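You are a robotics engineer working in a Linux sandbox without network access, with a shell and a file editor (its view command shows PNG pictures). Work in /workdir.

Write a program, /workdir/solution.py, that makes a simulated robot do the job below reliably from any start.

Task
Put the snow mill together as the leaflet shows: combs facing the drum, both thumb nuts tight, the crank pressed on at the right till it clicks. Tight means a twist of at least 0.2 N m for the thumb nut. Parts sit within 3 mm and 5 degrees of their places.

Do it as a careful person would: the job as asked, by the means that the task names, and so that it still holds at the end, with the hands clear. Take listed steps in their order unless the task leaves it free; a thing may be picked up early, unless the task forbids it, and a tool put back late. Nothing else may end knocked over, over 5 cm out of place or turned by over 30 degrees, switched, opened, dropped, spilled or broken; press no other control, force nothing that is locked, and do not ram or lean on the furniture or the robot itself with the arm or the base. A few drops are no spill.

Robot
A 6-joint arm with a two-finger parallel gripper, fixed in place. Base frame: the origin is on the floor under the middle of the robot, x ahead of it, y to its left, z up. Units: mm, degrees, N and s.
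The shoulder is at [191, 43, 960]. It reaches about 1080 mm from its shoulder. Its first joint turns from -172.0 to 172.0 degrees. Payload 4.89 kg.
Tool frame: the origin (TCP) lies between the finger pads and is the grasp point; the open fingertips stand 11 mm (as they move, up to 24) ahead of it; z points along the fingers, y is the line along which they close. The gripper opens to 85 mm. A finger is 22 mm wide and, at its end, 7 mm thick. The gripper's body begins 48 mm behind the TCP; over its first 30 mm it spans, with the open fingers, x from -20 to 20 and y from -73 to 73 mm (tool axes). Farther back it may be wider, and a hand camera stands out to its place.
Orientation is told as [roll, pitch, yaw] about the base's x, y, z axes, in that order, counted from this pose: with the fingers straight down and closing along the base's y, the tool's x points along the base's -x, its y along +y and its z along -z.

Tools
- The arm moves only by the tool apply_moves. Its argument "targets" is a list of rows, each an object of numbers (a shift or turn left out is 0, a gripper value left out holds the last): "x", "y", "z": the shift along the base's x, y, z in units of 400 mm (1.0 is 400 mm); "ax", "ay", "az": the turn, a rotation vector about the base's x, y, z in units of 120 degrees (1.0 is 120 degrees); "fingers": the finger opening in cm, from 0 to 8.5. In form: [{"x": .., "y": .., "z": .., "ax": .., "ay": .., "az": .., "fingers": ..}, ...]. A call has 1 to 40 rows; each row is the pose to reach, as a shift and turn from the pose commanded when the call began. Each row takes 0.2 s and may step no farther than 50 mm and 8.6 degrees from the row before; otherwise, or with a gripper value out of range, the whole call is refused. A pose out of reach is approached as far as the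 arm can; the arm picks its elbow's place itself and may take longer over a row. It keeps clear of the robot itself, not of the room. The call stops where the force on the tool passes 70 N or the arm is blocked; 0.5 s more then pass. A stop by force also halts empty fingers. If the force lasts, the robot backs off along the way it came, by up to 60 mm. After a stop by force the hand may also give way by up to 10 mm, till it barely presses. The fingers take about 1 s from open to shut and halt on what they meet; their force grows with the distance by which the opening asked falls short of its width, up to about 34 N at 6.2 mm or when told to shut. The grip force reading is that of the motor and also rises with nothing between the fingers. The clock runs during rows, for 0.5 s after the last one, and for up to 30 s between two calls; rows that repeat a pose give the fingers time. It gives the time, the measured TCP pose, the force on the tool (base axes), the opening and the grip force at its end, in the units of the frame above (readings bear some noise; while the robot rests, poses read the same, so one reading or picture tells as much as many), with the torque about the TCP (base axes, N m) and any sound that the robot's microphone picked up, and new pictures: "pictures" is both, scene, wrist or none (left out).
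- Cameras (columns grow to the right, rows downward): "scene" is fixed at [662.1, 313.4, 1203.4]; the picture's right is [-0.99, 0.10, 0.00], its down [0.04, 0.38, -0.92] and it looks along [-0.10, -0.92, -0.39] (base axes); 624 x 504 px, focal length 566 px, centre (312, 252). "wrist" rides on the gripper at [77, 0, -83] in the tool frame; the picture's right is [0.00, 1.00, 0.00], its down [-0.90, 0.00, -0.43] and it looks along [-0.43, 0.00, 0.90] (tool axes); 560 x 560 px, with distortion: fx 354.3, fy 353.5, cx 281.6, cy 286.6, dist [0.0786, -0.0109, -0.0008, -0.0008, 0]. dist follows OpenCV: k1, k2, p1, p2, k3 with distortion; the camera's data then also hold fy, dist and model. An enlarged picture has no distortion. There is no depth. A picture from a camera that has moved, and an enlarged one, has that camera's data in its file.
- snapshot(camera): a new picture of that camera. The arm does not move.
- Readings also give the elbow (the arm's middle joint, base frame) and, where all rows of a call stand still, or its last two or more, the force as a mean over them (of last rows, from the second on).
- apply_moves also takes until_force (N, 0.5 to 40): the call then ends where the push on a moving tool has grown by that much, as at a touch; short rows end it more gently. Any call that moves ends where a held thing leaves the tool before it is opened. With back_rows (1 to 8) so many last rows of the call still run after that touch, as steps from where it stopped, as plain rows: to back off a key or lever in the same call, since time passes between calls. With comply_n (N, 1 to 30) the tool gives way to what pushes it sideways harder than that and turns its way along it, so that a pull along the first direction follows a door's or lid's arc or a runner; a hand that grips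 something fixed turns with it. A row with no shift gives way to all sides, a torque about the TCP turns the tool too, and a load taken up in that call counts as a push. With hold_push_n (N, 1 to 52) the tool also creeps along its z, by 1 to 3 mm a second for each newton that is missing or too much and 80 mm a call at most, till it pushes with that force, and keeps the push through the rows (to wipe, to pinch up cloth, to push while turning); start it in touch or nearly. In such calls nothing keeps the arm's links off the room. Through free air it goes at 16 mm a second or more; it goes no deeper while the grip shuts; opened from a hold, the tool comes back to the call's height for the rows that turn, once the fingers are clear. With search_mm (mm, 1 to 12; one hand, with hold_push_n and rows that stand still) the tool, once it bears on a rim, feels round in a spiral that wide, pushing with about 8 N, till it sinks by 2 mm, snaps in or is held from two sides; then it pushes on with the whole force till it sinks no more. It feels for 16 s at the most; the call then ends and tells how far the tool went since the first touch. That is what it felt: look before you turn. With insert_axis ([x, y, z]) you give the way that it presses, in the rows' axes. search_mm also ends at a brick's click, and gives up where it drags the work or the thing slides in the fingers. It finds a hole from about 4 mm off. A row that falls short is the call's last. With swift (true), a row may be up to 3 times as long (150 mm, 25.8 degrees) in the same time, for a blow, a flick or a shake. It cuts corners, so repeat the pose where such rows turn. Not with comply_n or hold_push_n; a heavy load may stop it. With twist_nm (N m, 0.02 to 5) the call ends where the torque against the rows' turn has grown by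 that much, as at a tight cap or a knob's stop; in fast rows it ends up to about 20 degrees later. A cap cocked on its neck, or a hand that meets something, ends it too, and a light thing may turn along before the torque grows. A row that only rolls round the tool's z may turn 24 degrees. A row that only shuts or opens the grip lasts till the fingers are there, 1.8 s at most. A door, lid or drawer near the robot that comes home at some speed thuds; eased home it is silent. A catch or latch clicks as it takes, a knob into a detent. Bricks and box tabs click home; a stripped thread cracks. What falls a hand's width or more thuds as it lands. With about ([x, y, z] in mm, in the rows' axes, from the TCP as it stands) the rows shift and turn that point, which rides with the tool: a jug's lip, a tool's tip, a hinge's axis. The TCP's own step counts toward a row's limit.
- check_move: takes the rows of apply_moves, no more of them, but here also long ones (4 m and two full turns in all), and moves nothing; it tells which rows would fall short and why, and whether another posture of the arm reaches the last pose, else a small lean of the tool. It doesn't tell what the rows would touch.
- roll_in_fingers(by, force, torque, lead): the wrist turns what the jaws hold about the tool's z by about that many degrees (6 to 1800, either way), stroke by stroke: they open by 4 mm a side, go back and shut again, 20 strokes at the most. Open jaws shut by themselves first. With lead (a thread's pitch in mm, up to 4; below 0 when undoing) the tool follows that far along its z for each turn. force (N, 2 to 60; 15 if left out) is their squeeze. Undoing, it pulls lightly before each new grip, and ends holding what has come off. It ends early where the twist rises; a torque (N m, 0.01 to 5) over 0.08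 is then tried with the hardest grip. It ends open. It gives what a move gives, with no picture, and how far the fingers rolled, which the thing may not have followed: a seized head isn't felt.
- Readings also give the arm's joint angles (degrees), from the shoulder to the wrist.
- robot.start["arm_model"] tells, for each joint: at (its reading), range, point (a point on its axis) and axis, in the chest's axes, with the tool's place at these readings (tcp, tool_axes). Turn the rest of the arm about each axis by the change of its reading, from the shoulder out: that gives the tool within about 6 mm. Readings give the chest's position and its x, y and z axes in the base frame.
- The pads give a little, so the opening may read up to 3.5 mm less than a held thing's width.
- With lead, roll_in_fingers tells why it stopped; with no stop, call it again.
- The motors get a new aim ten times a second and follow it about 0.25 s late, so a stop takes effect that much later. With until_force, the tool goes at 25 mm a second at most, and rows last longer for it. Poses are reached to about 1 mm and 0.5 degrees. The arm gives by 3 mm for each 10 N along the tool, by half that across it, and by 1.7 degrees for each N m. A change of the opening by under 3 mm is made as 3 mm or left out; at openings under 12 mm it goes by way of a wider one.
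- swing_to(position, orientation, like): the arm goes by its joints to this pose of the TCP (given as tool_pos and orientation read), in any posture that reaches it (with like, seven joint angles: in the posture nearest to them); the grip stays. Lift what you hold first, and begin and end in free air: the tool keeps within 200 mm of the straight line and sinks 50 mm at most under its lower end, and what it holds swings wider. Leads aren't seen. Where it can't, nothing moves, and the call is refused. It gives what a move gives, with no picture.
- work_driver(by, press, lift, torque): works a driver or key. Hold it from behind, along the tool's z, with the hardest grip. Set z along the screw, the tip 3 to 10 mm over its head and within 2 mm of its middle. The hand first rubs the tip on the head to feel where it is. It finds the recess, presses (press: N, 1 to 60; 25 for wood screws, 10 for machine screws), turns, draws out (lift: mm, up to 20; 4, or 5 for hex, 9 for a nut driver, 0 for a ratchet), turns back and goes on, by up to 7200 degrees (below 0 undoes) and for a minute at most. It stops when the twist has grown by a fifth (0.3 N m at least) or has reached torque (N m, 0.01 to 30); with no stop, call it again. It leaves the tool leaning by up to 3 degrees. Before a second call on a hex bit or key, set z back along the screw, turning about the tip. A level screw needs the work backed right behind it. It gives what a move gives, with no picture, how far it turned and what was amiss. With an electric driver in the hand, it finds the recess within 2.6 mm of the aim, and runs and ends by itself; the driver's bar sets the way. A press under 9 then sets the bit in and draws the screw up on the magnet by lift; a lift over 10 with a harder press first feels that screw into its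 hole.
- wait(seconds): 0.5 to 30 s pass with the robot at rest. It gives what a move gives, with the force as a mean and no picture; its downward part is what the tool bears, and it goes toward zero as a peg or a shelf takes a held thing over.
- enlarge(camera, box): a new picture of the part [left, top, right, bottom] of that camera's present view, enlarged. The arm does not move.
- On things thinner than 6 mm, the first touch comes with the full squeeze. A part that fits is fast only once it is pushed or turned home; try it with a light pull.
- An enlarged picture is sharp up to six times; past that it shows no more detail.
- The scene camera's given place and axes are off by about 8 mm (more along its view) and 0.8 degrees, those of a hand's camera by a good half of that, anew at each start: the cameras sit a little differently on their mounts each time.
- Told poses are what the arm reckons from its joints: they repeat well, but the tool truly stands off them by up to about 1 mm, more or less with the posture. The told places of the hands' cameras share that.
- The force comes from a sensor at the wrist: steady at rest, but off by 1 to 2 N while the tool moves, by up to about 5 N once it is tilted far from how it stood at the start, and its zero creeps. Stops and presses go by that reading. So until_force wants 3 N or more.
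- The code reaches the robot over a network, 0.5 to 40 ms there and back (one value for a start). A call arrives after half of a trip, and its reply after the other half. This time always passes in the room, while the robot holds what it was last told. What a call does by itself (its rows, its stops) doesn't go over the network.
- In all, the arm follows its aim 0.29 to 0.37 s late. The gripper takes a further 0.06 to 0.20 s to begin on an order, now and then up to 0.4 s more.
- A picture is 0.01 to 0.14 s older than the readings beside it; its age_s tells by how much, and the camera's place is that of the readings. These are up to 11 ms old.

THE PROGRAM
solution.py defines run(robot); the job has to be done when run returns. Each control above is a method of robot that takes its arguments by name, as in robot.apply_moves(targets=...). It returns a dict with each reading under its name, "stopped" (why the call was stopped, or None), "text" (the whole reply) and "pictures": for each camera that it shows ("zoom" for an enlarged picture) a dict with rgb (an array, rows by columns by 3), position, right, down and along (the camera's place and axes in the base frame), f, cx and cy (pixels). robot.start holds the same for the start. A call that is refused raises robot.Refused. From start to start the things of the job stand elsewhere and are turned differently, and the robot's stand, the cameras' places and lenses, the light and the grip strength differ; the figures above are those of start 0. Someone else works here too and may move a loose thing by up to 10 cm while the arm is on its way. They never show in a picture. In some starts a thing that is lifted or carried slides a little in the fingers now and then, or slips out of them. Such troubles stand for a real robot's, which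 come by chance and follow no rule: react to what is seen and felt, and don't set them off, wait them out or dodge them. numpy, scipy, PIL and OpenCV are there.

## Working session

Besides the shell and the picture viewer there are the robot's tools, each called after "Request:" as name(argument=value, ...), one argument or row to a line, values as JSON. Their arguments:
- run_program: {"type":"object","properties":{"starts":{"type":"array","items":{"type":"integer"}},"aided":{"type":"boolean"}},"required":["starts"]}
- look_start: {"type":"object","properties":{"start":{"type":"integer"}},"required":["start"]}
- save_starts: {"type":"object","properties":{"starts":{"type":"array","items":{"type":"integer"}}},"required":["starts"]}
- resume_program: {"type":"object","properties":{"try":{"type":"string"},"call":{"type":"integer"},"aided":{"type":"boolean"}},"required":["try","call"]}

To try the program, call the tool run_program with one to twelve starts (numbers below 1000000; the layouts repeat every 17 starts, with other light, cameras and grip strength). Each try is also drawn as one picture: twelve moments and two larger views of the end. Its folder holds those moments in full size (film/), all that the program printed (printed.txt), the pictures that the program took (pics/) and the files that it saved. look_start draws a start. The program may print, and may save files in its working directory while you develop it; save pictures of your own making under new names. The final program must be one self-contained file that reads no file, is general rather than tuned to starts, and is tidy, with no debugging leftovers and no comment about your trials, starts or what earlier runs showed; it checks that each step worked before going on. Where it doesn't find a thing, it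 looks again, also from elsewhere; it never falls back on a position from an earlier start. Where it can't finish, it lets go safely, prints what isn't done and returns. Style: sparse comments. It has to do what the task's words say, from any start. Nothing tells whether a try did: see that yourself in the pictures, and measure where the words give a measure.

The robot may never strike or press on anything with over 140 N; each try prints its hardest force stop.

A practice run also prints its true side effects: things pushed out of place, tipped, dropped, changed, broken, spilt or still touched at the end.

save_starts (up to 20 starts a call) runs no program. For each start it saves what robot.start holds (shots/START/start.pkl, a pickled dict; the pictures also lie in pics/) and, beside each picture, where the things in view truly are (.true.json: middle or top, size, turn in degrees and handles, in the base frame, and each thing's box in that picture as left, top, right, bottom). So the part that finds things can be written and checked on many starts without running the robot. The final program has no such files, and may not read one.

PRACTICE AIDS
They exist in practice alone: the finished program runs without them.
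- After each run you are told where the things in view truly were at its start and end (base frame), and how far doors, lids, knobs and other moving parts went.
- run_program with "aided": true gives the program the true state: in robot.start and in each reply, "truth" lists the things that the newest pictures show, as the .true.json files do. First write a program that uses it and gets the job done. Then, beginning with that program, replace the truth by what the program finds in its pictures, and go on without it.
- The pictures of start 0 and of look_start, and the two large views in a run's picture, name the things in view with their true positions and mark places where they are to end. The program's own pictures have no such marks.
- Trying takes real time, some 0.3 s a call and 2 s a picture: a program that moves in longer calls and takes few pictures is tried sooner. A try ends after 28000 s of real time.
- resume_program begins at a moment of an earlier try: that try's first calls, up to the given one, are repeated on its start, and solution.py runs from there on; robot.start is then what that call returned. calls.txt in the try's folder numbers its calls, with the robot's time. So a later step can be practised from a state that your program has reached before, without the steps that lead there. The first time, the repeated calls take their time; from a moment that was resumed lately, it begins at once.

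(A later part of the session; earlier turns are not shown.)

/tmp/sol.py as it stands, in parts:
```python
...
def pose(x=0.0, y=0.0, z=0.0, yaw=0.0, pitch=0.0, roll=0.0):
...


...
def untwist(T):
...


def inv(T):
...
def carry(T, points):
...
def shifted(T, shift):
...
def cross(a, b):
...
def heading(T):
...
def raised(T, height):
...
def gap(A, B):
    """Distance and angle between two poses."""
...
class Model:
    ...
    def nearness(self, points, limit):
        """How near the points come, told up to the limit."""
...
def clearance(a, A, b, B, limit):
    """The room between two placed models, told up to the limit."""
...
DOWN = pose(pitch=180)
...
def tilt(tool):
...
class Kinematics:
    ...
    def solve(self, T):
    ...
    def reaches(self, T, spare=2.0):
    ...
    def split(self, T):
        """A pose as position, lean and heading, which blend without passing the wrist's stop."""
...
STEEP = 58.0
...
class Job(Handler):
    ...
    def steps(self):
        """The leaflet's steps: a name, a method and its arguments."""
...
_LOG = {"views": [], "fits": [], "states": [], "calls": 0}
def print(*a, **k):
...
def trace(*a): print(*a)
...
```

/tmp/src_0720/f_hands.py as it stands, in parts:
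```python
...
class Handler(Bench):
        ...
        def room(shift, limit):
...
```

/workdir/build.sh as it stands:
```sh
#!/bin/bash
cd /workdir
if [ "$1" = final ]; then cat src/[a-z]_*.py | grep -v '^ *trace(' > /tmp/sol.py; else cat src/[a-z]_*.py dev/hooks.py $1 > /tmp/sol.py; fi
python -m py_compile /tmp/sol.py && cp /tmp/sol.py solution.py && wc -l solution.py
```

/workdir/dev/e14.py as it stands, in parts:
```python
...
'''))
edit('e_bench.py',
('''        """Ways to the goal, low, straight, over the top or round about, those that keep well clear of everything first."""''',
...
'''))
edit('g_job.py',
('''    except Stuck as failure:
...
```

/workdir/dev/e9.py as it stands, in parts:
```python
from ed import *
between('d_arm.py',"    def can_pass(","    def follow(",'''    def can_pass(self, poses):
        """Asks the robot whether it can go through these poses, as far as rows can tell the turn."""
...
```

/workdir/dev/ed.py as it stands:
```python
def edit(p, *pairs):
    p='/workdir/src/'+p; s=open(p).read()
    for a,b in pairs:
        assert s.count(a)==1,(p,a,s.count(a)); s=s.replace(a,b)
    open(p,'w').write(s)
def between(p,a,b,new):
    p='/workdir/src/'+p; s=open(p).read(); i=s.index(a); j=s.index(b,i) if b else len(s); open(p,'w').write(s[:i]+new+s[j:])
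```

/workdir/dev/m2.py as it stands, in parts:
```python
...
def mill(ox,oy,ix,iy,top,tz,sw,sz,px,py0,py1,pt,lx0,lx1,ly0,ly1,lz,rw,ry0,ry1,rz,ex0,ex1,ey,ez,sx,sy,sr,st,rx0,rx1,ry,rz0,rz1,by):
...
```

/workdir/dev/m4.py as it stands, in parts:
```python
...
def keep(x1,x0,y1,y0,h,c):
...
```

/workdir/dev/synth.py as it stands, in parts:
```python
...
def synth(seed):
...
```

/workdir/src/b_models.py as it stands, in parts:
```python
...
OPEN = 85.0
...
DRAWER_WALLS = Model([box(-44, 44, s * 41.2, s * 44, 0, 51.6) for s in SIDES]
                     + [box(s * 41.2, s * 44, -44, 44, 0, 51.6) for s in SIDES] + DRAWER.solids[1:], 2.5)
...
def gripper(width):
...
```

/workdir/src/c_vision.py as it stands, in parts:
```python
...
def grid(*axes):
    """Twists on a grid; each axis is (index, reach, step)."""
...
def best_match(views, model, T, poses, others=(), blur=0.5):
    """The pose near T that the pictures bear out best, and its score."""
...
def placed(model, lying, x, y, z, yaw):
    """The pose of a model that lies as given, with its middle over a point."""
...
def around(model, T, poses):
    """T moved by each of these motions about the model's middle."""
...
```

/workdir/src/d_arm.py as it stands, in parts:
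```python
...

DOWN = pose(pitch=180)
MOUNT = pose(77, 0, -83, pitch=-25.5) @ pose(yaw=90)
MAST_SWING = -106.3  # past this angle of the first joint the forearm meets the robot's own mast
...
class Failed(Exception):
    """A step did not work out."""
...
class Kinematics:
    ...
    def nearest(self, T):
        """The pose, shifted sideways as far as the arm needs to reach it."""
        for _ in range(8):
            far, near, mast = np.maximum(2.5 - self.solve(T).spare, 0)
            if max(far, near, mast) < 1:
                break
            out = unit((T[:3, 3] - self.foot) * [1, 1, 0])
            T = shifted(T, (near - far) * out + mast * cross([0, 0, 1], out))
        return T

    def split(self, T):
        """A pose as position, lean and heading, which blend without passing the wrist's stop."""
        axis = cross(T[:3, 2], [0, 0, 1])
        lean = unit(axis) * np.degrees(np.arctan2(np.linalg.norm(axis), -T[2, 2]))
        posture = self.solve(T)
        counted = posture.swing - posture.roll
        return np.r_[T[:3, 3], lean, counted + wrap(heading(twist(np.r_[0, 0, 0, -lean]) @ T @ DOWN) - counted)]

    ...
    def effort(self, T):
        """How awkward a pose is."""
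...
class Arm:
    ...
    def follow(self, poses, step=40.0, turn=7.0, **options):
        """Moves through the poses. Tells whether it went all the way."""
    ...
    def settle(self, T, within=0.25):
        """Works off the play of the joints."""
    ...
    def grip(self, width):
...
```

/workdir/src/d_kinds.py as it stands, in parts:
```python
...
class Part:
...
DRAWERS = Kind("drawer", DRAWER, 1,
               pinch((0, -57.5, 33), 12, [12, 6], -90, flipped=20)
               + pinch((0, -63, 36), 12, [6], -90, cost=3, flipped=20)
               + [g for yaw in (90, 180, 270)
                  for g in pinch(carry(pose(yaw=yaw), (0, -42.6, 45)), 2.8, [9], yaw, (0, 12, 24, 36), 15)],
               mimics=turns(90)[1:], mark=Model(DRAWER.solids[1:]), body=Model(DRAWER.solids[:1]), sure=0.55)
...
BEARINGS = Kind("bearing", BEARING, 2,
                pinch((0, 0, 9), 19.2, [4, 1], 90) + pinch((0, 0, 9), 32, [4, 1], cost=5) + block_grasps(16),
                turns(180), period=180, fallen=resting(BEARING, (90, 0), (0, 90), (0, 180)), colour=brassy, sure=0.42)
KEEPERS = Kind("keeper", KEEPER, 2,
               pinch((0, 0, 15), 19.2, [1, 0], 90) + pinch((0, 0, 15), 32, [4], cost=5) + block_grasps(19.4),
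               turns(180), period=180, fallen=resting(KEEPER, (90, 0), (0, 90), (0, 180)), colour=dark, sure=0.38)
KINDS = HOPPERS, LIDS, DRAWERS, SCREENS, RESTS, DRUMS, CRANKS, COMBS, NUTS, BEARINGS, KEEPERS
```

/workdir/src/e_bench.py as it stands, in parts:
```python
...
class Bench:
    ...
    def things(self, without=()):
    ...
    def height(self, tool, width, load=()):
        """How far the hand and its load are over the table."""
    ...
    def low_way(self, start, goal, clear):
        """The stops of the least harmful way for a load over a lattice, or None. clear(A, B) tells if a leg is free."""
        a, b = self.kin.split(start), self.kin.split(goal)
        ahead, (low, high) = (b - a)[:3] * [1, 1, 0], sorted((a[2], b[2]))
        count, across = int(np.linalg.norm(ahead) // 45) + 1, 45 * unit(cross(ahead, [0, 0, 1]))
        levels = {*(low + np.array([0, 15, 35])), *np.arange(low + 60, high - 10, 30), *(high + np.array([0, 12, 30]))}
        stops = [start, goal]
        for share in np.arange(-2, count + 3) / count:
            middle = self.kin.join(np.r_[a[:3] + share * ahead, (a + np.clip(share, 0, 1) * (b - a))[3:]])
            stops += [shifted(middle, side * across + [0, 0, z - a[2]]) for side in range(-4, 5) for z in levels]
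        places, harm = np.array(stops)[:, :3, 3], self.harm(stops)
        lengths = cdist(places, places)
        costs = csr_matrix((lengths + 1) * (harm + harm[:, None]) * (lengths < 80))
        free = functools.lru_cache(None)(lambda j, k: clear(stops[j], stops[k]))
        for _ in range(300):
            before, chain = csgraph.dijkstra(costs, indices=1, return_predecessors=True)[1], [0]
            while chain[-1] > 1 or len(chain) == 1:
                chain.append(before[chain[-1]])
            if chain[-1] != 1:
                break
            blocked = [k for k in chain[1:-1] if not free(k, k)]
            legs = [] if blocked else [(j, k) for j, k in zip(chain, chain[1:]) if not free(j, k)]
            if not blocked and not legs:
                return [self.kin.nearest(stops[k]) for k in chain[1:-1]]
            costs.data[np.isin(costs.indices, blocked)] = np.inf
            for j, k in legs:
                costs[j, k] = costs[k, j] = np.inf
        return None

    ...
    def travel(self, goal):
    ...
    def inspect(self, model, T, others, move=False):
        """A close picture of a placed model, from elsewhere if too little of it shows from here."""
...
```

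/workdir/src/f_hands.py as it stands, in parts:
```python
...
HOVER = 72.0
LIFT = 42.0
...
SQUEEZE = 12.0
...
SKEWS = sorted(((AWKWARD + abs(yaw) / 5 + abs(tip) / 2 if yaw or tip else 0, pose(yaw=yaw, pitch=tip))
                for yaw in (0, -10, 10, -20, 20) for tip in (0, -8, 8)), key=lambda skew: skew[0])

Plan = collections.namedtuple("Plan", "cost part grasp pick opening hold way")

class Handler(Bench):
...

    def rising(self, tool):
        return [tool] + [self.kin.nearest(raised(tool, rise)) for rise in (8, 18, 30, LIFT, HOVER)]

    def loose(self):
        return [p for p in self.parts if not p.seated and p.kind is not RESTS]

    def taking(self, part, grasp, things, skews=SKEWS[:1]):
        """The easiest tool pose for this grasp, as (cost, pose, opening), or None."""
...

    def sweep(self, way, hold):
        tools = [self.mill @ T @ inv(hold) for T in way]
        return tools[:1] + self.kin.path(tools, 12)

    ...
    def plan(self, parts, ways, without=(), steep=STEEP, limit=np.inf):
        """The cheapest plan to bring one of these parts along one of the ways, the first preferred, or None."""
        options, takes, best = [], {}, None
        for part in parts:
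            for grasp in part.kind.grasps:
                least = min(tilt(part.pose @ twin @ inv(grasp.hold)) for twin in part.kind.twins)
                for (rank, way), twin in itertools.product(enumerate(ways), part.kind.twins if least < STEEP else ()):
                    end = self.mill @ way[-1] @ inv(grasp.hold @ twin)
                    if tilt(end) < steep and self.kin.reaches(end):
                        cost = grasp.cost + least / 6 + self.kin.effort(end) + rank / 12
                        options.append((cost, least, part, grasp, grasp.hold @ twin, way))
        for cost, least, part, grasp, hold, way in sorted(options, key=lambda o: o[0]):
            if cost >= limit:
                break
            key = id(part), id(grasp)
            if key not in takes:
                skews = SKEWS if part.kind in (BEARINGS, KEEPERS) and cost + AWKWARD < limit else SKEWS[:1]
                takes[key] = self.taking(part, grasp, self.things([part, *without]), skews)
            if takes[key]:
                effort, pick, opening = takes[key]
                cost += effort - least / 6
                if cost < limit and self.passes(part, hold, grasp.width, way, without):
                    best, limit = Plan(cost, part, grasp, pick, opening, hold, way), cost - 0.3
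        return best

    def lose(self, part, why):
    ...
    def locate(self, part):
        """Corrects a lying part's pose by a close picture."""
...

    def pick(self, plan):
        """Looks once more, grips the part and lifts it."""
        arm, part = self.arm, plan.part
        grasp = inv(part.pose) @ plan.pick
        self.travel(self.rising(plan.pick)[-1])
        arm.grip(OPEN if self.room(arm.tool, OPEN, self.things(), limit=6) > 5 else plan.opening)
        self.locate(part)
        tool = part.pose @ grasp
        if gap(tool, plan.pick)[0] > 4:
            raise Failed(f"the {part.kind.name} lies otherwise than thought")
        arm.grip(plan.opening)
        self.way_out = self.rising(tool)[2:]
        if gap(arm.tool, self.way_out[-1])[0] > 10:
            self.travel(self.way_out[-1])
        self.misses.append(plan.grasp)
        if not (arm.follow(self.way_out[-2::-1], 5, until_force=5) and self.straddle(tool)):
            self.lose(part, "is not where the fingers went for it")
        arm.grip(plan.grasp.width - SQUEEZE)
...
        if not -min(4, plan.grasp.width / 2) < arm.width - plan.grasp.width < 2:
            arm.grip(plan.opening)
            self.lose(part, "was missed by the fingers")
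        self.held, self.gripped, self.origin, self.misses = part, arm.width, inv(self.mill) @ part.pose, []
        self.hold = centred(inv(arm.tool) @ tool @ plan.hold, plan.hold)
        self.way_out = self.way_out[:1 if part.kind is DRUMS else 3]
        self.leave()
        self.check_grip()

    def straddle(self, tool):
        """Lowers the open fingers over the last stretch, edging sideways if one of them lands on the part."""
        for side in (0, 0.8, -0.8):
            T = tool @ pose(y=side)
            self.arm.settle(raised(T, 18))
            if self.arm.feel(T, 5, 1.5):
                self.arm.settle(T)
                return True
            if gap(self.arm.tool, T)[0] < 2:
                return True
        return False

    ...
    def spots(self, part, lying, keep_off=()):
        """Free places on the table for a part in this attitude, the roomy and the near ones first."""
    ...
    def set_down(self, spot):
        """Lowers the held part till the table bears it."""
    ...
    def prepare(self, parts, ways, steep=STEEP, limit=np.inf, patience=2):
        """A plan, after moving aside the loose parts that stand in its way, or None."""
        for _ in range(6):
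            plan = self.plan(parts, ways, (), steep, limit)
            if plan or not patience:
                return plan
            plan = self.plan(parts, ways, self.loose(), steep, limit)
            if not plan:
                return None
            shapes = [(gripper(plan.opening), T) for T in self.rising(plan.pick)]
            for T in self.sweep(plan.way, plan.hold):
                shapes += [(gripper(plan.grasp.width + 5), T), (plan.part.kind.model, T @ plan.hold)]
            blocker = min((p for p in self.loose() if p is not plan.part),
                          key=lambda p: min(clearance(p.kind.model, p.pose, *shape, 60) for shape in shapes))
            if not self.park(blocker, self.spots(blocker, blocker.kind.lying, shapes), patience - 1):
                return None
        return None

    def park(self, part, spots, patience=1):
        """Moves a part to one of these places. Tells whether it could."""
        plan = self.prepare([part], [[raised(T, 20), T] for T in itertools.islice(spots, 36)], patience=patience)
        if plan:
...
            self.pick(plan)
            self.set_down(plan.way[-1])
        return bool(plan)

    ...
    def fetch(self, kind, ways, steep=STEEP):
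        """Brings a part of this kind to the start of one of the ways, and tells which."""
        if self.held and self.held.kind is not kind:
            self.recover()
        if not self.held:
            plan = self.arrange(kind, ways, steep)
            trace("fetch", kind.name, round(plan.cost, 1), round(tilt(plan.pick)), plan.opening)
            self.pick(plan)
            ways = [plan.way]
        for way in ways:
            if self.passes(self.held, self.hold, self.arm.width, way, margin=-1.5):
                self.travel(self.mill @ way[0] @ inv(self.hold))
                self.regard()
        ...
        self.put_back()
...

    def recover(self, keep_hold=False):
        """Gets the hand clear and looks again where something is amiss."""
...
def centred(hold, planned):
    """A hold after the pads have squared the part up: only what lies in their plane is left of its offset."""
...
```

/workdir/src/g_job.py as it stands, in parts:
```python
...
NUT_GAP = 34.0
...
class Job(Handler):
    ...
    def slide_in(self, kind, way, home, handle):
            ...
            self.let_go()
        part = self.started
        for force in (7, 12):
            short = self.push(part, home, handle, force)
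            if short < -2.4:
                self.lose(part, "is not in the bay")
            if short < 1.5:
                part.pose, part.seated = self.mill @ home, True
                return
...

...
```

```bash
cd /workdir/dev; grep -n "SKEWS\|DRAWER_WALLS" ../src/*.py | cut -c1-140; cat > t27.py <<'E'
from synth import *
for seed in (8,13):
    j,s=synth(seed); p=next(p for p in j.parts if p.kind is DRAWERS); print(seed,untwist(inv(j.mill)@p.pose).round())
    tk=[(k,t) for k,g in enumerate(DRAWERS.grasps) for t in [j.taking(p,g,j.things(j.loose()))] if t]
    print('  takes',[(k,round(t[0],1),round(tilt(t[1]))) for k,t in tk])
    ways=[list(j.steps())[0][3]]
    sp=list(itertools.islice(j.spots(p,p.kind.lying),150)); print('  spots',len(sp),sorted({tuple(T[:2,3].round(-1)) for T in sp}))
    print('  handy',[tuple(untwist(T)[[0,1,5]].round()) for T in sp if j.plan([Part(DRAWERS,j.mill@T)],ways,j.loose(),STEEP,np.inf)][:12])
    print('  park any',j.plan([p],[[raised(T,20),T] for T in sp],j.loose()) is not None)
E
timeout 500 ./py t27.py 2>&1 | sed 's/np.float64//g' | cut -c1-420
```

```text
../src/b_models.py:82:DRAWER_WALLS = Model([box(-44, 44, s * 41.2, s * 44, 0, 51.6) for s in SIDES]
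../src/f_hands.py:11:SKEWS = sorted(((AWKWARD + abs(yaw) / 5 + abs(tip) / 2 if yaw or tip else 0, pose(yaw=yaw, pitch=tip))
../src/f_hands.py:31:    def taking(self, part, grasp, things, skews=SKEWS[:1]):
../src/f_hands.py:34:        shape = DRAWER_WALLS if part.kind is DRAWERS else part.kind.model
../src/f_hands.py:80:                skews = SKEWS if part.kind in (BEARINGS, KEEPERS) and cost + AWKWARD < limit else SKEWS[:1]
8 [-265.   82.    0.    0.    0. -138.]
  takes [(94, (3.0), 12), (95, (5.0), 24), (96, (7.0), 36), (97, (6.1), 36), (98, (4.1), 24), (99, (2.1), 12), (104, (6.2), 36), (105, (4.2), 24), (106, (2.1), 12), (107, (1.2), 0), (114, (1.7), 0), (115, (2.7), 12), (116, (4.6), 24), (117, (6.6), 36), (118, (6.1), 36), (119, (4.1), 24), (130, (4.9), 24), (131, (6.9), 36)]
  spots 0 []
  handy []
  park any False
13 [-283.   46.    0.    0.   -0.  -91.]
  takes [(94, (3.1), 12), (95, (5.1), 24), (98, (4.0), 24), (99, (2.0), 12), (104, (6.2), 36), (105, (4.2), 24), (106, (2.2), 12), (107, (0.2), 0), (108, (2.8), 12), (113, (3.3), 12), (114, (0.6), 0), (115, (2.6), 12), (116, (4.5), 24), (117, (6.5), 36), (118, (6.0), 36), (119, (4.0), 24), (120, (2.0), 12), (129, (3.1), 12), (130, (5.1), 24), (131, (7.1), 36)]
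  spots 0 []
  handy []
  park any False
```

```bash
cd /workdir/dev; cat > e17.py <<'E'
from ed import *
between('f_hands.py',"    def spots(self","    def set_down(",'''    def spots(self, part, lying, keep_off=()):
        """Free places on the table for a part in this attitude: the roomy and the near ones first, at last any."""
        model, now, taken = part.kind.model, carry(inv(self.mill), part.pose[:3, 3])[:2], []
        places = itertools.product(range(-400, 400, 20), range(-280, 200, 20))
        places = sorted(places, key=lambda p: np.linalg.norm(p - now))
        for margin, choosy in ((45, True), (25, True), (12, True), (8, False)):
            things = self.things([part]) + list(keep_off) + (self.reserved if choosy else [])
            inset, spare = (min(model.radius - 25, 25), 50) if choosy else (-5, -30)
            for x, y in (p for p in places if cv2.pointPolygonTest(self.ground, p, True) > inset):
                post = carry(self.mill, [[x, y, 5]])
                if (any(np.hypot(x - a, y - b) < 45 for a, b in taken)
                        or self.kin.solve(shifted(DOWN, post[0])).spare.min() < spare
                        or any(other.nearness(carry(inv(O), post), margin) < margin for other, O in things)):
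                    continue
                for yaw in range(0, 360, 30):
                    T = placed(model, lying, x, y, 0, yaw)
                    if all(clearance(model, self.mill @ T, *thing, margin) >= margin for thing in things):
                        taken.append((x, y))
                        yield T

''')
E
./py e17.py; cat > t28.py <<'E'
from synth import *
for a in sys.argv[1:]:
    seed,name=a.split(':'); j,s=synth(int(seed)); kind=next(k for k in KINDS if k.name.startswith(name))
    p=min((p for p in j.parts if p.kind is kind),key=lambda p:np.linalg.norm(carry(inv(j.mill),p.pose[:3,3])-[30,110,0])); things=j.things(j.loose()); out=[]
    for k,g in enumerate(kind.grasps):
        for tw in kind.twins:
            T0=p.pose@tw@inv(g.hold)
            if tilt(T0)>STEEP: continue
            for pen,sk in SKEWS:
                ax=pose(*carry(p.pose,kind.model.middle),heading(T0@pose(yaw=90))); T=ax@sk@inv(ax)@T0
                if not j.kin.reaches(T) or j.height(T,g.width)<1.5: continue
                o=g.width+8; r0=j.room(T,o,things,limit=9)
                if r0<-2: continue
                out.append((round(r0,1),round(min(j.room(U,o,things,limit=9) for U in j.rising(T)),1),round(min(j.room(T@pose(z=-d),o,things,limit=9) for d in (10,25,45,70)),1),round(clearance(gripper(o),T,kind.model,p.pose,2),1),k,round(tilt(T)),g.width,round(pen)))
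    print(a,untwist(inv(j.mill)@p.pose)[[0,1,5]].round(),len(out),'(at grasp, rising, axial, own, k, tilt, width, pen)')
    for o in sorted(out,reverse=True)[:4]: print('    ',*o)
E
(./py t28.py 119:bea 19:bea 105:kee > /tmp/n1.txt & (./py t28.py 4:bea 26:bea 3:kee; ./py synth.py s 8 13) > /tmp/n2.txt; wait); cat /tmp/n1.txt /tmp/n2.txt | cut -c1-170
```

```text
119:bea [ 45. 119. 102.] 48 (at grasp, rising, axial, own, k, tilt, width, pen)
     9 -4.4 9 -0.9 58 36 19.2 19
     9 -4.4 9 -0.9 46 36 19.2 19
     9 -4.4 9 -0.9 43 36 19.2 19
     9 -4.4 9 -0.9 31 36 19.2 19
19:bea [  47.  108. -112.] 50 (at grasp, rising, axial, own, k, tilt, width, pen)
     6.0 1.2 8.7 1.4 169 45 19.2 17
     6.0 1.2 8.7 1.4 168 45 19.2 17
     6.0 1.2 8.7 1.4 155 45 19.2 17
     6.0 1.2 8.7 1.4 154 45 19.2 17
105:kee [ 19. 115. 151.] 0 (at grasp, rising, axial, own, k, tilt, width, pen)
4:bea [ 49. 132.  69.] 40 (at grasp, rising, axial, own, k, tilt, width, pen)
     9 0.9 9 2 169 45 19.2 0
     9 0.9 9 2 168 45 19.2 0
     9 0.9 9 2 155 45 19.2 0
     9 0.9 9 2 154 45 19.2 0
26:bea [ 10.  87. -94.] 46 (at grasp, rising, axial, own, k, tilt, width, pen)
     4.7 -3.2 7.9 0.9 116 25 32 23
     4.7 -3.2 7.9 0.9 108 25 32 23
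     4.7 -3.2 7.9 0.9 101 25 32 23
     4.7 -3.2 7.9 0.9 93 25 32 23
3:kee [36. 89. 70.] 200 (at grasp, rising, axial, own, k, tilt, width, pen)
     7.5 -2.2 9 2 59 43 19.2 19
     7.5 -2.2 9 2 45 43 19.2 19
     7.5 -2.2 9 2 44 43 19.2 19
     7.5 -2.2 9 2 30 43 19.2 19
8/12 26 s; park drawer ; park thumb nut ; park thumb nut ; park comb ; park keeper ;   span 40 -50 5.499991
13/15 22 s; park drawer ; park thumb nut ; park thumb nut 
```

```bash
cd /workdir/dev; cat > e18.py <<'E'
from ed import *
between('f_hands.py',"    def rising(self","    def loose(",'''    def rising(self, tool, out=UP):
        return [tool] + [self.kin.nearest(shifted(tool, rise * out)) for rise in (8, 18, 30, LIFT, HOVER)]

''')
between('f_hands.py',"    def taking(self","    def sweep(",'''    def taking(self, part, grasp, things, skews=SKEWS[:1]):
        """The easiest way to this grasp, from above or along the fingers, as (cost, poses, opening), or None."""
        misses = sum(missed is grasp for missed in self.misses)
        shape = DRAWER_WALLS if part.kind is DRAWERS else part.kind.model
        tools = [part.pose @ twin @ inv(grasp.hold) for twin in part.kind.twins if misses < 2]
        tools = sorted((tool for tool in tools if tilt(tool) < STEEP), key=self.kin.effort)
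        for (penalty, skew), slanting, tool in itertools.product(skews, (False, True), tools):
            axes = pose(*carry(part.pose, shape.middle), heading(tool @ pose(yaw=90)))
            tool = axes @ skew @ inv(axes) @ tool
            out = -tool[:3, 2] if slanting else UP
            if self.height(tool, grasp.width) < 1.5 or not all(map(self.kin.reaches, (tool, shifted(tool, 18 * out)))):
                continue
            way_in = self.rising(tool, out)
            for cost, extra in ((0, 16), (2, 8), (4, 6)):
                opening = min(OPEN, grasp.width + extra)
                if all(self.room(T, opening, things, limit=4) > 3 - cost / 2
                       and clearance(gripper(opening), T, shape, part.pose, 2) > 0.7 for T in way_in):
                    return self.kin.effort(tool) + cost + penalty + 3 * (misses + slanting), way_in, opening
        return None

''')
between('f_hands.py',"    def pick(self","        arm.grip(plan.grasp.width - SQUEEZE)",'''    def pick(self, plan):
        """Looks once more, grips the part and lifts it."""
        arm, part, expected = self.arm, plan.part, plan.part.pose
        self.travel(plan.way_in[-1])
        arm.grip(OPEN if self.room(arm.tool, OPEN, self.things(), limit=6) > 5 else plan.opening)
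        self.locate(part)
        way_in = [part.pose @ inv(expected) @ T for T in plan.way_in]
        tool, self.way_out = way_in[0], [self.kin.nearest(T) for T in way_in[2:]]
        if gap(tool, plan.way_in[0])[0] > 4:
            self.way_out = []
            raise Failed(f"the {part.kind.name} lies otherwise than thought")
        arm.grip(plan.opening)
        self.misses.append(plan.grasp)
        if not (arm.follow(self.way_out[-2::-1], 5, until_force=5) and self.straddle(way_in)):
            self.lose(part, "is not where the fingers went for it")
''')
edit('f_hands.py',
('''        tool, self.way_out = way_in[0], [self.kin.nearest(T) for T in way_in[2:]]
        if gap(tool, plan.way_in[0])[0] > 4:
            self.way_out = []
            raise Failed(f"the {part.kind.name} lies otherwise than thought")
        arm.grip(plan.opening)
''','''        if gap(way_in[0], plan.way_in[0])[0] > 4:
            raise Failed(f"the {part.kind.name} lies otherwise than thought")
        arm.grip(plan.opening)
        self.way_out = [self.kin.nearest(T) for T in way_in[2:]]
'''),
("centred(inv(arm.tool) @ tool @ plan.hold, plan.hold)","centred(inv(arm.tool) @ way_in[0] @ plan.hold, plan.hold)"),
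('"cost part grasp pick opening hold way"','"cost part grasp way_in opening hold way"'),
("effort, pick, opening = takes[key]","effort, way_in, opening = takes[key]"),
("Plan(cost, part, grasp, pick, opening, hold, way)","Plan(cost, part, grasp, way_in, opening, hold, way)"),
("for T in self.rising(plan.pick)]","for T in plan.way_in]"),
("round(tilt(plan.pick))","round(tilt(plan.way_in[0]))"),
("    def straddle(self, tool):","    def straddle(self, way_in):"),
('''            T = tool @ pose(y=side)
            self.arm.settle(raised(T, 18))
''','''            T = way_in[0] @ pose(y=side)
            self.arm.settle(way_in[2] @ pose(y=side))
'''),
('trace("park", part.kind.name, untwist(plan.way[-1]).round(), round(plan.cost, 1))','trace("park", part.kind.name, untwist(plan.way[-1]).round(), round(plan.cost, 1), round(tilt(plan.way_in[0])), (plan.way_in[2] - plan.way_in[0])[:3, 3].round(), plan.grasp.width)'))
edit('g_job.py',
('''            part = self.started
            self.travel(self.rising(part.pose @ inv(self.hold))[-1])
            arm.grip(NUT_GAP)
            if not self.straddle(part.pose @ inv(self.hold)):
''','''            part = self.started
            way_in = self.rising(part.pose @ inv(self.hold))
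            self.travel(way_in[-1])
            arm.grip(NUT_GAP)
            self.way_out = way_in[2:]
            if not self.straddle(way_in):
'''))
edit('d_arm.py',("DOWN = pose(pitch=180)\n","UP = np.array([0.0, 0.0, 1.0])\nDOWN = pose(pitch=180)\n"),
("mast * cross([0, 0, 1], out)","mast * cross(UP, out)"),("cross(T[:3, 2], [0, 0, 1])","cross(T[:3, 2], UP)"))
edit('e_bench.py',("cross(ahead, [0, 0, 1])","cross(ahead, UP)"))
E
./py e18.py; (timeout 560 ./py synth.py s 3 4 19 > /tmp/n1.txt & timeout 560 ./py synth.py s 26 119 > /tmp/n2.txt; wait); cat /tmp/n1.txt /tmp/n2.txt | sed 's/;.*FAIL/ FAIL/' | cut -c1-170
```

```text
3/13 86 s; park thumb nut ; park comb ; bearing 4.0 12 35.2; park keeper ; park keeper 
4/12 23 s; drawer 6.1 6 28; park bearing ; keeper 6.2 18 35.2; keeper 8.1 24 35.2; hopper 4.0 12 85.0;   span 40 -50 5.499991
19/10 52 s; park comb ; park thumb nut ; park bearing ; park keeper 
26/14 249 s FAIL left bearing Failed('no way to bring the bearing to the mill') ['drop_in', 'fetch', 'arrange']
119/7 47 s; park thumb nut ; park bearing ; thumb nut 4.8 8 35.2
```

```bash
cd /workdir/dev; cat > e19.py <<'E'
from ed import *
edit('f_hands.py',
('''        self.way_out = [self.kin.nearest(T) for T in way_in[2:]]
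''','''        if gap(arm.tool, way_in[-1])[0] > 10:
            self.travel(self.kin.nearest(way_in[-1]))
        self.way_out = [self.kin.nearest(T) for T in way_in[2:]]
'''))
E
./py e19.py; sed -n '/    def pick(self/,/    def straddle/p' ../src/f_hands.py; (timeout 1700 ./py synth.py 200 260 > /tmp/s1.txt 2>&1 & timeout 1700 ./py synth.py 300 360 > /tmp/s2.txt 2>&1; wait); cat /tmp/s1.txt /tmp/s2.txt | wc -l; cat /tmp/s1.txt /tmp/s2.txt | grep "FAIL\|Error" | sed 's/;.*FAIL/ FAIL/' | cut -c1-200
```

```text
    def pick(self, plan):
        """Looks once more, grips the part and lifts it."""
        arm, part, expected = self.arm, plan.part, plan.part.pose
        self.travel(plan.way_in[-1])
        arm.grip(OPEN if self.room(arm.tool, OPEN, self.things(), limit=6) > 5 else plan.opening)
        self.locate(part)
        way_in = [part.pose @ inv(expected) @ T for T in plan.way_in]
        if gap(way_in[0], plan.way_in[0])[0] > 4:
            raise Failed(f"the {part.kind.name} lies otherwise than thought")
        arm.grip(plan.opening)
        if gap(arm.tool, way_in[-1])[0] > 10:
            self.travel(self.kin.nearest(way_in[-1]))
        self.way_out = [self.kin.nearest(T) for T in way_in[2:]]
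        self.misses.append(plan.grasp)
        if not (arm.follow(self.way_out[-2::-1], 5, until_force=5) and self.straddle(way_in)):
            self.lose(part, "is not where the fingers went for it")
        arm.grip(plan.grasp.width - SQUEEZE)
        trace("  grip", part.kind.name, arm.width, plan.grasp.width, arm.force)
        if not -min(4, plan.grasp.width / 2) < arm.width - plan.grasp.width < 2:
            arm.grip(plan.opening)
            self.lose(part, "was missed by the fingers")
        self.held, self.gripped, self.origin, self.misses = part, arm.width, inv(self.mill) @ part.pose, []
        self.hold = centred(inv(arm.tool) @ way_in[0] @ plan.hold, plan.hold)
        self.way_out = self.way_out[:1 if part.kind is DRUMS else 3]
        self.leave()
        self.check_grip()

    def straddle(self, way_in):
Still running in the background as job /tmp/bash_jobs.1000/4a36e3788224 (pid 8495).
```

```bash
tail -n +31 /tmp/bash_jobs.1000/4a36e3788224/stdout; cat /tmp/s1.txt /tmp/s2.txt | awk '{print $2}' | sort -n | tail -8 | tr '\n' ' '; echo; cat /tmp/s1.txt /tmp/s2.txt | awk -F'park' '{print NF-1}' | sort -n | uniq -c | tr '\n' ';'
```

```text
246/12 133 s FAIL left bearing Failed('no way to bring the bearing to the mill') ['drop_in', 'fetch', 'arrange']
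249/12 109 s FAIL left bearing Failed('no way to bring the bearing to the mill') ['drop_in', 'fetch', 'arrange']
254/4 104 s FAIL left bearing Failed('no way to bring the bearing to the mill') ['drop_in', 'fetch', 'arrange']
300/0 450 s FAIL left keeper Failed('no way to bring the keeper to the mill') ['drop_in', 'fetch', 'arrange']
305/5 65 s FAIL left bearing Failed('no clear way for the hand') ['drop_in', 'fetch', 'arrange', '<genexpr>', 'regrasp', 'park', 'p2', 'pick', 'travel']
65 78 85 104 109 133 273 450 
      3 0;     31 1;     40 2;     19 3;      8 4;
```

```bash
cd /workdir/dev; (timeout 500 ./py t28.py 246:bea 249:bea 254:bea > /tmp/n1.txt & timeout 500 ./py t28.py 300:kee 305:bea > /tmp/n2.txt; wait); cat /tmp/n1.txt /tmp/n2.txt | cut -c1-170; cat /tmp/s1.txt /tmp/s2.txt | grep "^300/\|^305/\| 273 s" | cut -c1-400
```

```text
246:bea [ -2.  95. 102.] 0 (at grasp, rising, axial, own, k, tilt, width, pen)
249:bea [-11. 105.  17.] 2 (at grasp, rising, axial, own, k, tilt, width, pen)
     -0.4 -0.4 6.9 0.8 52 8 19.2 21
     -0.4 -0.4 6.9 0.8 37 8 19.2 21
254:bea [61. 94. 53.] 8 (at grasp, rising, axial, own, k, tilt, width, pen)
     1.0 1.0 4.0 1.4 169 45 19.2 17
     1.0 1.0 4.0 1.4 168 45 19.2 17
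     1.0 1.0 4.0 1.4 155 45 19.2 17
     1.0 1.0 4.0 1.4 154 45 19.2 17
300:kee [ 51.  90. 152.] 56 (at grasp, rising, axial, own, k, tilt, width, pen)
     3.1 -1.9 6.8 -1.6 55 20 19.2 23
     3.1 -1.9 6.8 -1.6 40 20 19.2 23
     2.8 -1.3 6.5 -1.6 25 20 19.2 23
     2.8 -1.3 6.5 -1.6 10 20 19.2 23
305:bea [ 22.  84. 150.] 70 (at grasp, rising, axial, own, k, tilt, width, pen)
     6.9 -7.7 6.4 -1.7 56 25 19.2 23
     6.9 -7.7 6.4 -1.7 41 25 19.2 23
     6.5 -5.9 8.9 -0.9 56 24 19.2 19
     6.5 -5.9 8.9 -0.9 41 24 19.2 19
242/12 273 s; park thumb nut ; park comb ; FAIL right bearing Failed('no way to bring the bearing to the mill') ['drop_in', 'fetch', 'arrange']
300/0 450 s; park drawer ; park comb ; park thumb nut ; FAIL left keeper Failed('no way to bring the keeper to the mill') ['drop_in', 'fetch', 'arrange']
305/5 65 s; park comb ; park bearing ; FAIL left bearing Failed('no clear way for the hand') ['drop_in', 'fetch', 'arrange', '<genexpr>', 'regrasp', 'park', 'p2', 'pick', 'travel']
```

```bash
cd /workdir; cat > dev/force.py <<'E'

# ---- dev: forces the rare grasps
_att3 = Job.attempt
def _natt3(self, step, *a):
    if self.mill is not None and self.parts and not _LOG.get("forced"):
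        _LOG["forced"] = True
        def forced(kind, keep, skew, n):
            global SKEWS
            part = [p for p in self.loose() if p.kind is kind][n]; grasps, skews = kind.grasps, SKEWS
            kind.grasps = [g for g in grasps if keep(g, min(tilt(part.pose @ t @ inv(g.hold)) for t in kind.twins))]
            if skew is not None: SKEWS = [(0, skew), (0, inv(skew))]
            plan = self.prepare([part], [[raised(T, 20), T] for T in itertools.islice(self.spots(part, kind.lying), 36)])
            kind.grasps, SKEWS = grasps, skews
            if not plan: print("no plan", kind.name); return
            if skew is not None: plan = plan._replace(way_in=self.rising(plan.way_in[0], -plan.way_in[0][:3, 2]))
            try:
                self.pick(plan); self.set_down(plan.way[-1])
                view = self.inspect(kind.model, part.pose, self.things([part]), True)
                T = best_match([view], kind.model, part.pose, around(kind.model, part.pose, grid((0, 8, 1), (1, 8, 1), (5, 24, 2))))
                print("forced", kind.name, plan.grasp.width, round(tilt(plan.way_in[0])), "off", untwist(inv(part.pose) @ T[0]).round(1), round(T[1], 2))
            except Failed: self.recover()
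        forced(DRAWERS, lambda g, t: g.width < 3 and t > 20, None, 0)
        forced(BEARINGS, lambda g, t: g.width < 20 and 28 < t < 50, pose(yaw=10, pitch=8), 0)
        forced(KEEPERS, lambda g, t: g.width == 32 and 20 < t < 50, pose(yaw=20), 0)
        forced(KEEPERS, lambda g, t: g.width < 20 and 28 < t < 50, pose(yaw=-20, pitch=8), 1)
    return _att3(self, step, *a)
Job.attempt = _natt3
_steps = Job.steps
Job.steps = lambda self: list(_steps(self))[:9]
E
./build.sh dev/force.py
```

```text
2072 solution.py
```

Request:
run_program(
  starts=[1,3,60],
  aided=true,
)

```text
start 1: the program ran to its end; ended at 989 s after 673 calls; force stops 0; side effects: none; picture: runs/030_start1/film.png
truly, at the start (base frame, mm): snow screen middle [353.0, -430.0, 751.0], turned 109.0 degrees; snow drawer middle [492.0, -709.0, 766.0], turned 38.0 degrees; brass bearing middle [490.0, -468.0, 748.0], turned 45.0 degrees; bearing keeper middle [564.0, -632.0, 750.0], turned -43.0 degrees; steel comb middle [239.0, -531.0, 770.0], turned -124.0 degrees; brass bearing middle [256.0, -703.0, 748.0], turned -77.0 degrees; bearing keeper middle [588.0, -495.0, 750.0], turned 91.0 degrees; steel comb middle [154.0, -601.0, 770.0], turned -131.0 degrees; toothed drum middle [27.0, -672.0, 773.0], turned 128.0 degrees; mill hopper middle [269.0, -848.0, 765.0], turned -50.0 degrees; hopper lid middle [84.0, -767.0, 756.0], turned 151.0 degrees; thumb nut middle [453.0, -577.0, 749.0], turned -179.0 degrees; thumb nut middle [419.0, -517.0, 749.0], turned 113.0 degrees; mill crank middle [165.0, -684.0, 751.0], turned -137.0 degrees; drum rest middle [33.0, -666.0, 757.0], turned -142.0 degrees
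truly, at the end (base frame, mm): snow screen middle [369.0, -638.0, 817.0], turned -135.0 degrees; snow drawer middle [371.0, -640.0, 772.0], turned -135.0 degrees; brass bearing middle [411.0, -615.0, 832.0], turned 45.0 degrees; bearing keeper middle [345.0, -680.0, 850.0], turned -135.0 degrees; steel comb middle [362.0, -631.0, 848.0], turned -135.0 degrees; brass bearing middle [345.0, -680.0, 832.0], turned 45.0 degrees; bearing keeper middle [411.0, -615.0, 850.0], turned 45.0 degrees; steel comb middle [394.0, -664.0, 848.0], turned 45.0 degrees; toothed drum middle [372.0, -654.0, 840.0], turned -45.0 degrees; mill hopper middle [269.0, -848.0, 765.0], turned -50.0 degrees; hopper lid middle [84.0, -767.0, 756.0], turned 151.0 degrees; thumb nut middle [453.0, -577.0, 749.0], turned -179.0 degrees; thumb nut middle [419.0, -517.0, 749.0], turned 113.0 degrees; mill crank middle [165.0, -684.0, 751.0], turned -137.0 degrees; leaflet middle [593.0, -862.0, 873.0], turned -135.0 degrees
forced drawer 2.8 24 off [-0.4  2.2  0.   0.  -0.  -0. ] 0.66
forced bearing 19.2 31 off [ 0. -0.  0. -0. -0.  0.] 0.56
   ! the keeper was missed by the fingers (call 150, view 24)
forced keeper 19.2 31 off [-0.7  0.7 -0.   0.   0.   0. ] 0.55
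   ! the drum has slid in the fingers (call 526, view 62)
   ! the drum is no longer there (call 531, view 63)
cpu 74

start 3: the program ran to its end; ended at 873 s after 603 calls; force stops 0; side effects: none; picture: runs/030_start3/film.png
truly, at the start (base frame, mm): snow screen middle [586.0, -295.0, 751.0], turned -153.0 degrees; snow drawer middle [655.0, -488.0, 766.0], turned -76.0 degrees; brass bearing middle [779.0, -539.0, 748.0], turned -148.0 degrees; bearing keeper middle [515.0, -365.0, 750.0], turned 54.0 degrees; steel comb middle [380.0, -428.0, 770.0], turned -122.0 degrees; brass bearing middle [466.0, -307.0, 748.0], turned -112.0 degrees; bearing keeper middle [644.0, -646.0, 750.0], turned -159.0 degrees; steel comb middle [302.0, -491.0, 770.0], turned -179.0 degrees; toothed drum middle [200.0, -570.0, 773.0], turned 133.0 degrees; mill hopper middle [419.0, -773.0, 765.0], turned 118.0 degrees; hopper lid middle [239.0, -699.0, 756.0], turned -130.0 degrees; thumb nut middle [526.0, -434.0, 749.0], turned 69.0 degrees; thumb nut middle [464.0, -398.0, 749.0], turned 175.0 degrees; mill crank middle [350.0, -624.0, 751.0], turned -131.0 degrees; drum rest middle [206.0, -563.0, 757.0], turned -137.0 degrees
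truly, at the end (base frame, mm): snow screen middle [512.0, -567.0, 817.0], turned -135.0 degrees; snow drawer middle [512.0, -569.0, 772.0], turned -135.0 degrees; brass bearing middle [552.0, -544.0, 832.0], turned -135.0 degrees; bearing keeper middle [487.0, -609.0, 850.0], turned 45.0 degrees; steel comb middle [504.0, -560.0, 848.0], turned -135.0 degrees; brass bearing middle [487.0, -609.0, 832.0], turned -135.0 degrees; bearing keeper middle [552.0, -544.0, 850.0], turned -135.0 degrees; steel comb middle [536.0, -592.0, 848.0], turned 45.0 degrees; toothed drum middle [513.0, -583.0, 840.0], turned 135.0 degrees; mill hopper middle [419.0, -773.0, 765.0], turned 118.0 degrees; hopper lid middle [239.0, -699.0, 756.0], turned -130.0 degrees; thumb nut middle [526.0, -434.0, 749.0], turned 69.0 degrees; thumb nut middle [464.0, -398.0, 749.0], turned 175.0 degrees; mill crank middle [350.0, -624.0, 751.0], turned -131.0 degrees; leaflet middle [767.0, -743.0, 873.0], turned -136.0 degrees; drum rest middle [206.0, -563.0, 757.0], turned -137.0 degrees
truly, parts that move: light switch rocker turns from -7 (shut) to 7 (open) degrees: 7 at the start, 7 to 7 on the way, 7 at the end
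forced drawer 2.8 24 off [ 0.  0.  0. -0. -0.  0.] 0.6
forced bearing 19.2 31 off [ 0. -0.  0. -0. -0. -0.] 0.59
   ! the keeper was missed by the fingers (call 171, view 30)
   ! the keeper was missed by the fingers (call 217, view 37)
cpu 77

start 60: the program ran to its end; ended at 985 s after 648 calls; force stops 0; side effects: none; picture: runs/030_start60/film.png
truly, at the start (base frame, mm): snow screen middle [346.0, -304.0, 751.0], turned 2.0 degrees; snow drawer middle [439.0, -409.0, 766.0], turned -36.0 degrees; brass bearing middle [308.0, -426.0, 748.0], turned 70.0 degrees; bearing keeper middle [449.0, -592.0, 750.0], turned 42.0 degrees; steel comb middle [213.0, -377.0, 770.0], turned -161.0 degrees; brass bearing middle [360.0, -462.0, 748.0], turned 6.0 degrees; bearing keeper middle [378.0, -647.0, 750.0], turned 124.0 degrees; steel comb middle [115.0, -471.0, 770.0], turned 118.0 degrees; toothed drum middle [38.0, -555.0, 773.0], turned 134.0 degrees; mill hopper middle [226.0, -788.0, 765.0], turned -131.0 degrees; hopper lid middle [48.0, -713.0, 756.0], turned -117.0 degrees; thumb nut middle [200.0, -503.0, 749.0], turned 50.0 degrees; thumb nut middle [164.0, -648.0, 749.0], turned -126.0 degrees; mill crank middle [114.0, -585.0, 751.0], turned -133.0 degrees; turntable platter middle [608.0, -226.0, 756.0], turned 45.0 degrees
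truly, at the end (base frame, mm): snow screen middle [298.0, -568.0, 817.0], turned -135.0 degrees; snow drawer middle [300.0, -569.0, 772.0], turned -135.0 degrees; brass bearing middle [275.0, -609.0, 832.0], turned 45.0 degrees; bearing keeper middle [275.0, -609.0, 850.0], turned 45.0 degrees; steel comb middle [291.0, -560.0, 848.0], turned -135.0 degrees; brass bearing middle [340.0, -544.0, 832.0], turned 45.0 degrees; bearing keeper middle [341.0, -544.0, 850.0], turned -135.0 degrees; steel comb middle [324.0, -593.0, 848.0], turned 45.0 degrees; toothed drum middle [301.0, -583.0, 840.0], turned 135.0 degrees; mill hopper middle [226.0, -788.0, 765.0], turned -131.0 degrees; hopper lid middle [48.0, -713.0, 756.0], turned -117.0 degrees; thumb nut middle [138.0, -746.0, 749.0], turned 66.0 degrees; thumb nut middle [164.0, -648.0, 749.0], turned -126.0 degrees; mill crank middle [114.0, -585.0, 751.0], turned -133.0 degrees; leaflet middle [559.0, -700.0, 873.0], turned -139.0 degrees; drum rest middle [44.0, -548.0, 757.0], turned -136.0 degrees
truly, parts that move: light switch rocker turns from -7 (shut) to 7 (open) degrees: 7 at the start, 7 to 7 on the way, 7 at the end
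forced drawer 2.8 24 off [-0.3  1.  -0.  -0.  -0.  -0. ] 0.71
forced bearing 19.2 31 off [-0.  0. -0.  0. -0.  0.] 0.59
   ! the keeper was missed by the fingers (call 143, view 24)
forced keeper 19.2 28 off [-0.  0.  0.  0. -0.  0.] 0.5
   ! the keeper was missed by the fingers (call 517, view 64)
cpu 110
```

```bash
cd /workdir; grep -B1 "was missed" runs/030_*/log.txt | grep grip | cut -c1-150; sed -n '/== step 6/,/== step 7/p' runs/030_start1/log.txt | cut -c1-200; echo; sed -n '/== step 8/,$p' runs/030_start60/log.txt | cut -c1-200; grep "grip drum\|grip crank\|grip hopper" runs/029_*/log.txt | cut -d: -f2 | sort | awk '{printf "%s %s; ", $2,$3}'
```

```text
runs/030_start1/log.txt-  grip keeper 36.3 32 [-0.3  0.2  0.3]
runs/030_start3/log.txt-  grip keeper 36.4 32 [1.8 0.4 0.2]
runs/030_start3/log.txt-  grip keeper 7.1 19.2 [-0.4  0.4  1.1]
runs/030_start60/log.txt-  grip keeper 36.4 32 [0.8 0.5 1.3]
runs/030_start60/log.txt-  grip keeper 6.9 19.2 [-0.4  0.1  0.1]
  == step 6 call 494 view 59
fetch drum 0.2 0 85.0
  locate drum 0.53 [-0.54 -0.22 -0.1  -0.   -0.    0.2 ]
  grip drum 70.4 71 [ 1.  -1.1  0.3]
  regard [0.26 0.44 0.46] [-3.02  0.01  0.18 -0.15 13.96  0.09] [ 0.04 -0.6  -3.49]
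  regard [0.26 0.52 0.45] [-0.08  0.01  0.09  0.   -0.03 -0.11] [ 0.25 -0.23 -3.44]
   ! the drum has slid in the fingers (call 526, view 62)
fetch drum 0.5 0 85.0
  locate drum 0.15 [-0.68 -3.   -0.01  0.    0.    0.17]
   ! the drum is no longer there (call 531, view 63)
  review thumb nut 0.88 [-0.24  0.53 -0.07  0.    0.   -0.38]
  review thumb nut 0.91 [-0.11  0.6  -0.07  0.    0.   -3.87]
  review keeper 0.61 [ 0.33  0.64  0.05  0.   -0.   -0.18]
  review keeper 0.63 [ 0.18 -0.39  0.    0.   -0.   -0.28]
fetch drum 0.5 0 85.0
  locate drum 0.49 [ 0.05  0.08 -0.02 -0.    0.   -0.  ]
  grip drum 70.4 71 [-0.1 -1.6  1.5]
  regard [0.26 0.45 0.43] [-0.19 -0.01 -0.33 -0.12 -0.14  0.1 ] [ 0.14 -0.75 -3.46]
  mill [ 0.18  0.07  0.11 -0.03  0.01  0.02] 0.74
  lower [0. 0.] [ 0.15 -0.04 -0.05  0.16  0.06 -0.19]
  confirm drum [ 0.36 -0.19 -0.37  0.    0.25 -0.14] 0.79 0.37
  == step 7 call 587 view 73

  == step 8 call 581 view 74
park keeper [-140.   60.    0.    0.    0.   90.] 14.1 18 [ 3. -5. 17.] 32
  locate keeper 0.61 [-0.32  1.39  0.09 -0.   -0.   -0.14]
  grip keeper 32.1 32 [-0.3 -1.5 -0.1]
  regard [0.32 0.61 0.54] [ 0.08 -0.06 -0.45 -0.07  0.17 -0.02] [-0.3  -1.08 -0.59]
fetch keeper 0.3 0 35.2
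  locate keeper 0.47 [-0.3  -0.17  0.2   0.   -0.   -0.2 ]
  grip keeper 19.2 19.2 [-0.1  0.1 -0.5]
  regard [0.32 0.59 0.53] [-0.04 -0.06 -0.4   0.1   0.12 -0.23] [-0.11 -0.21 -0.5 ]
  mill [ 0.35  0.22  0.3  -0.04 -0.03 -0.04] 0.8
  lower [0. 0.] [-0.62  0.07  4.9   0.17 -0.11 -0.14]
  confirm keeper [ 0.01  0.25  0.54 -0.26 -0.03  0.13] 0.89 0.55
cpu 110
crank 0.0; crank 6.0; crank 82.7; crank 82.7; crank 82.8; crank 82.8; crank 82.9; crank 82.9; crank 82.9; crank 83.2; crank 83.3; drum 70.3; drum 70.4; drum 70.4; drum 70.5; drum 70.5; drum 70.5; drum 70.5; drum 70.5; drum 70.5; hopper 78.0; hopper 78.0; hopper 78.0; hopper 78.0; hopper 78.0; hopper 78.0; hopper 78.0; hopper 78.0; 
```

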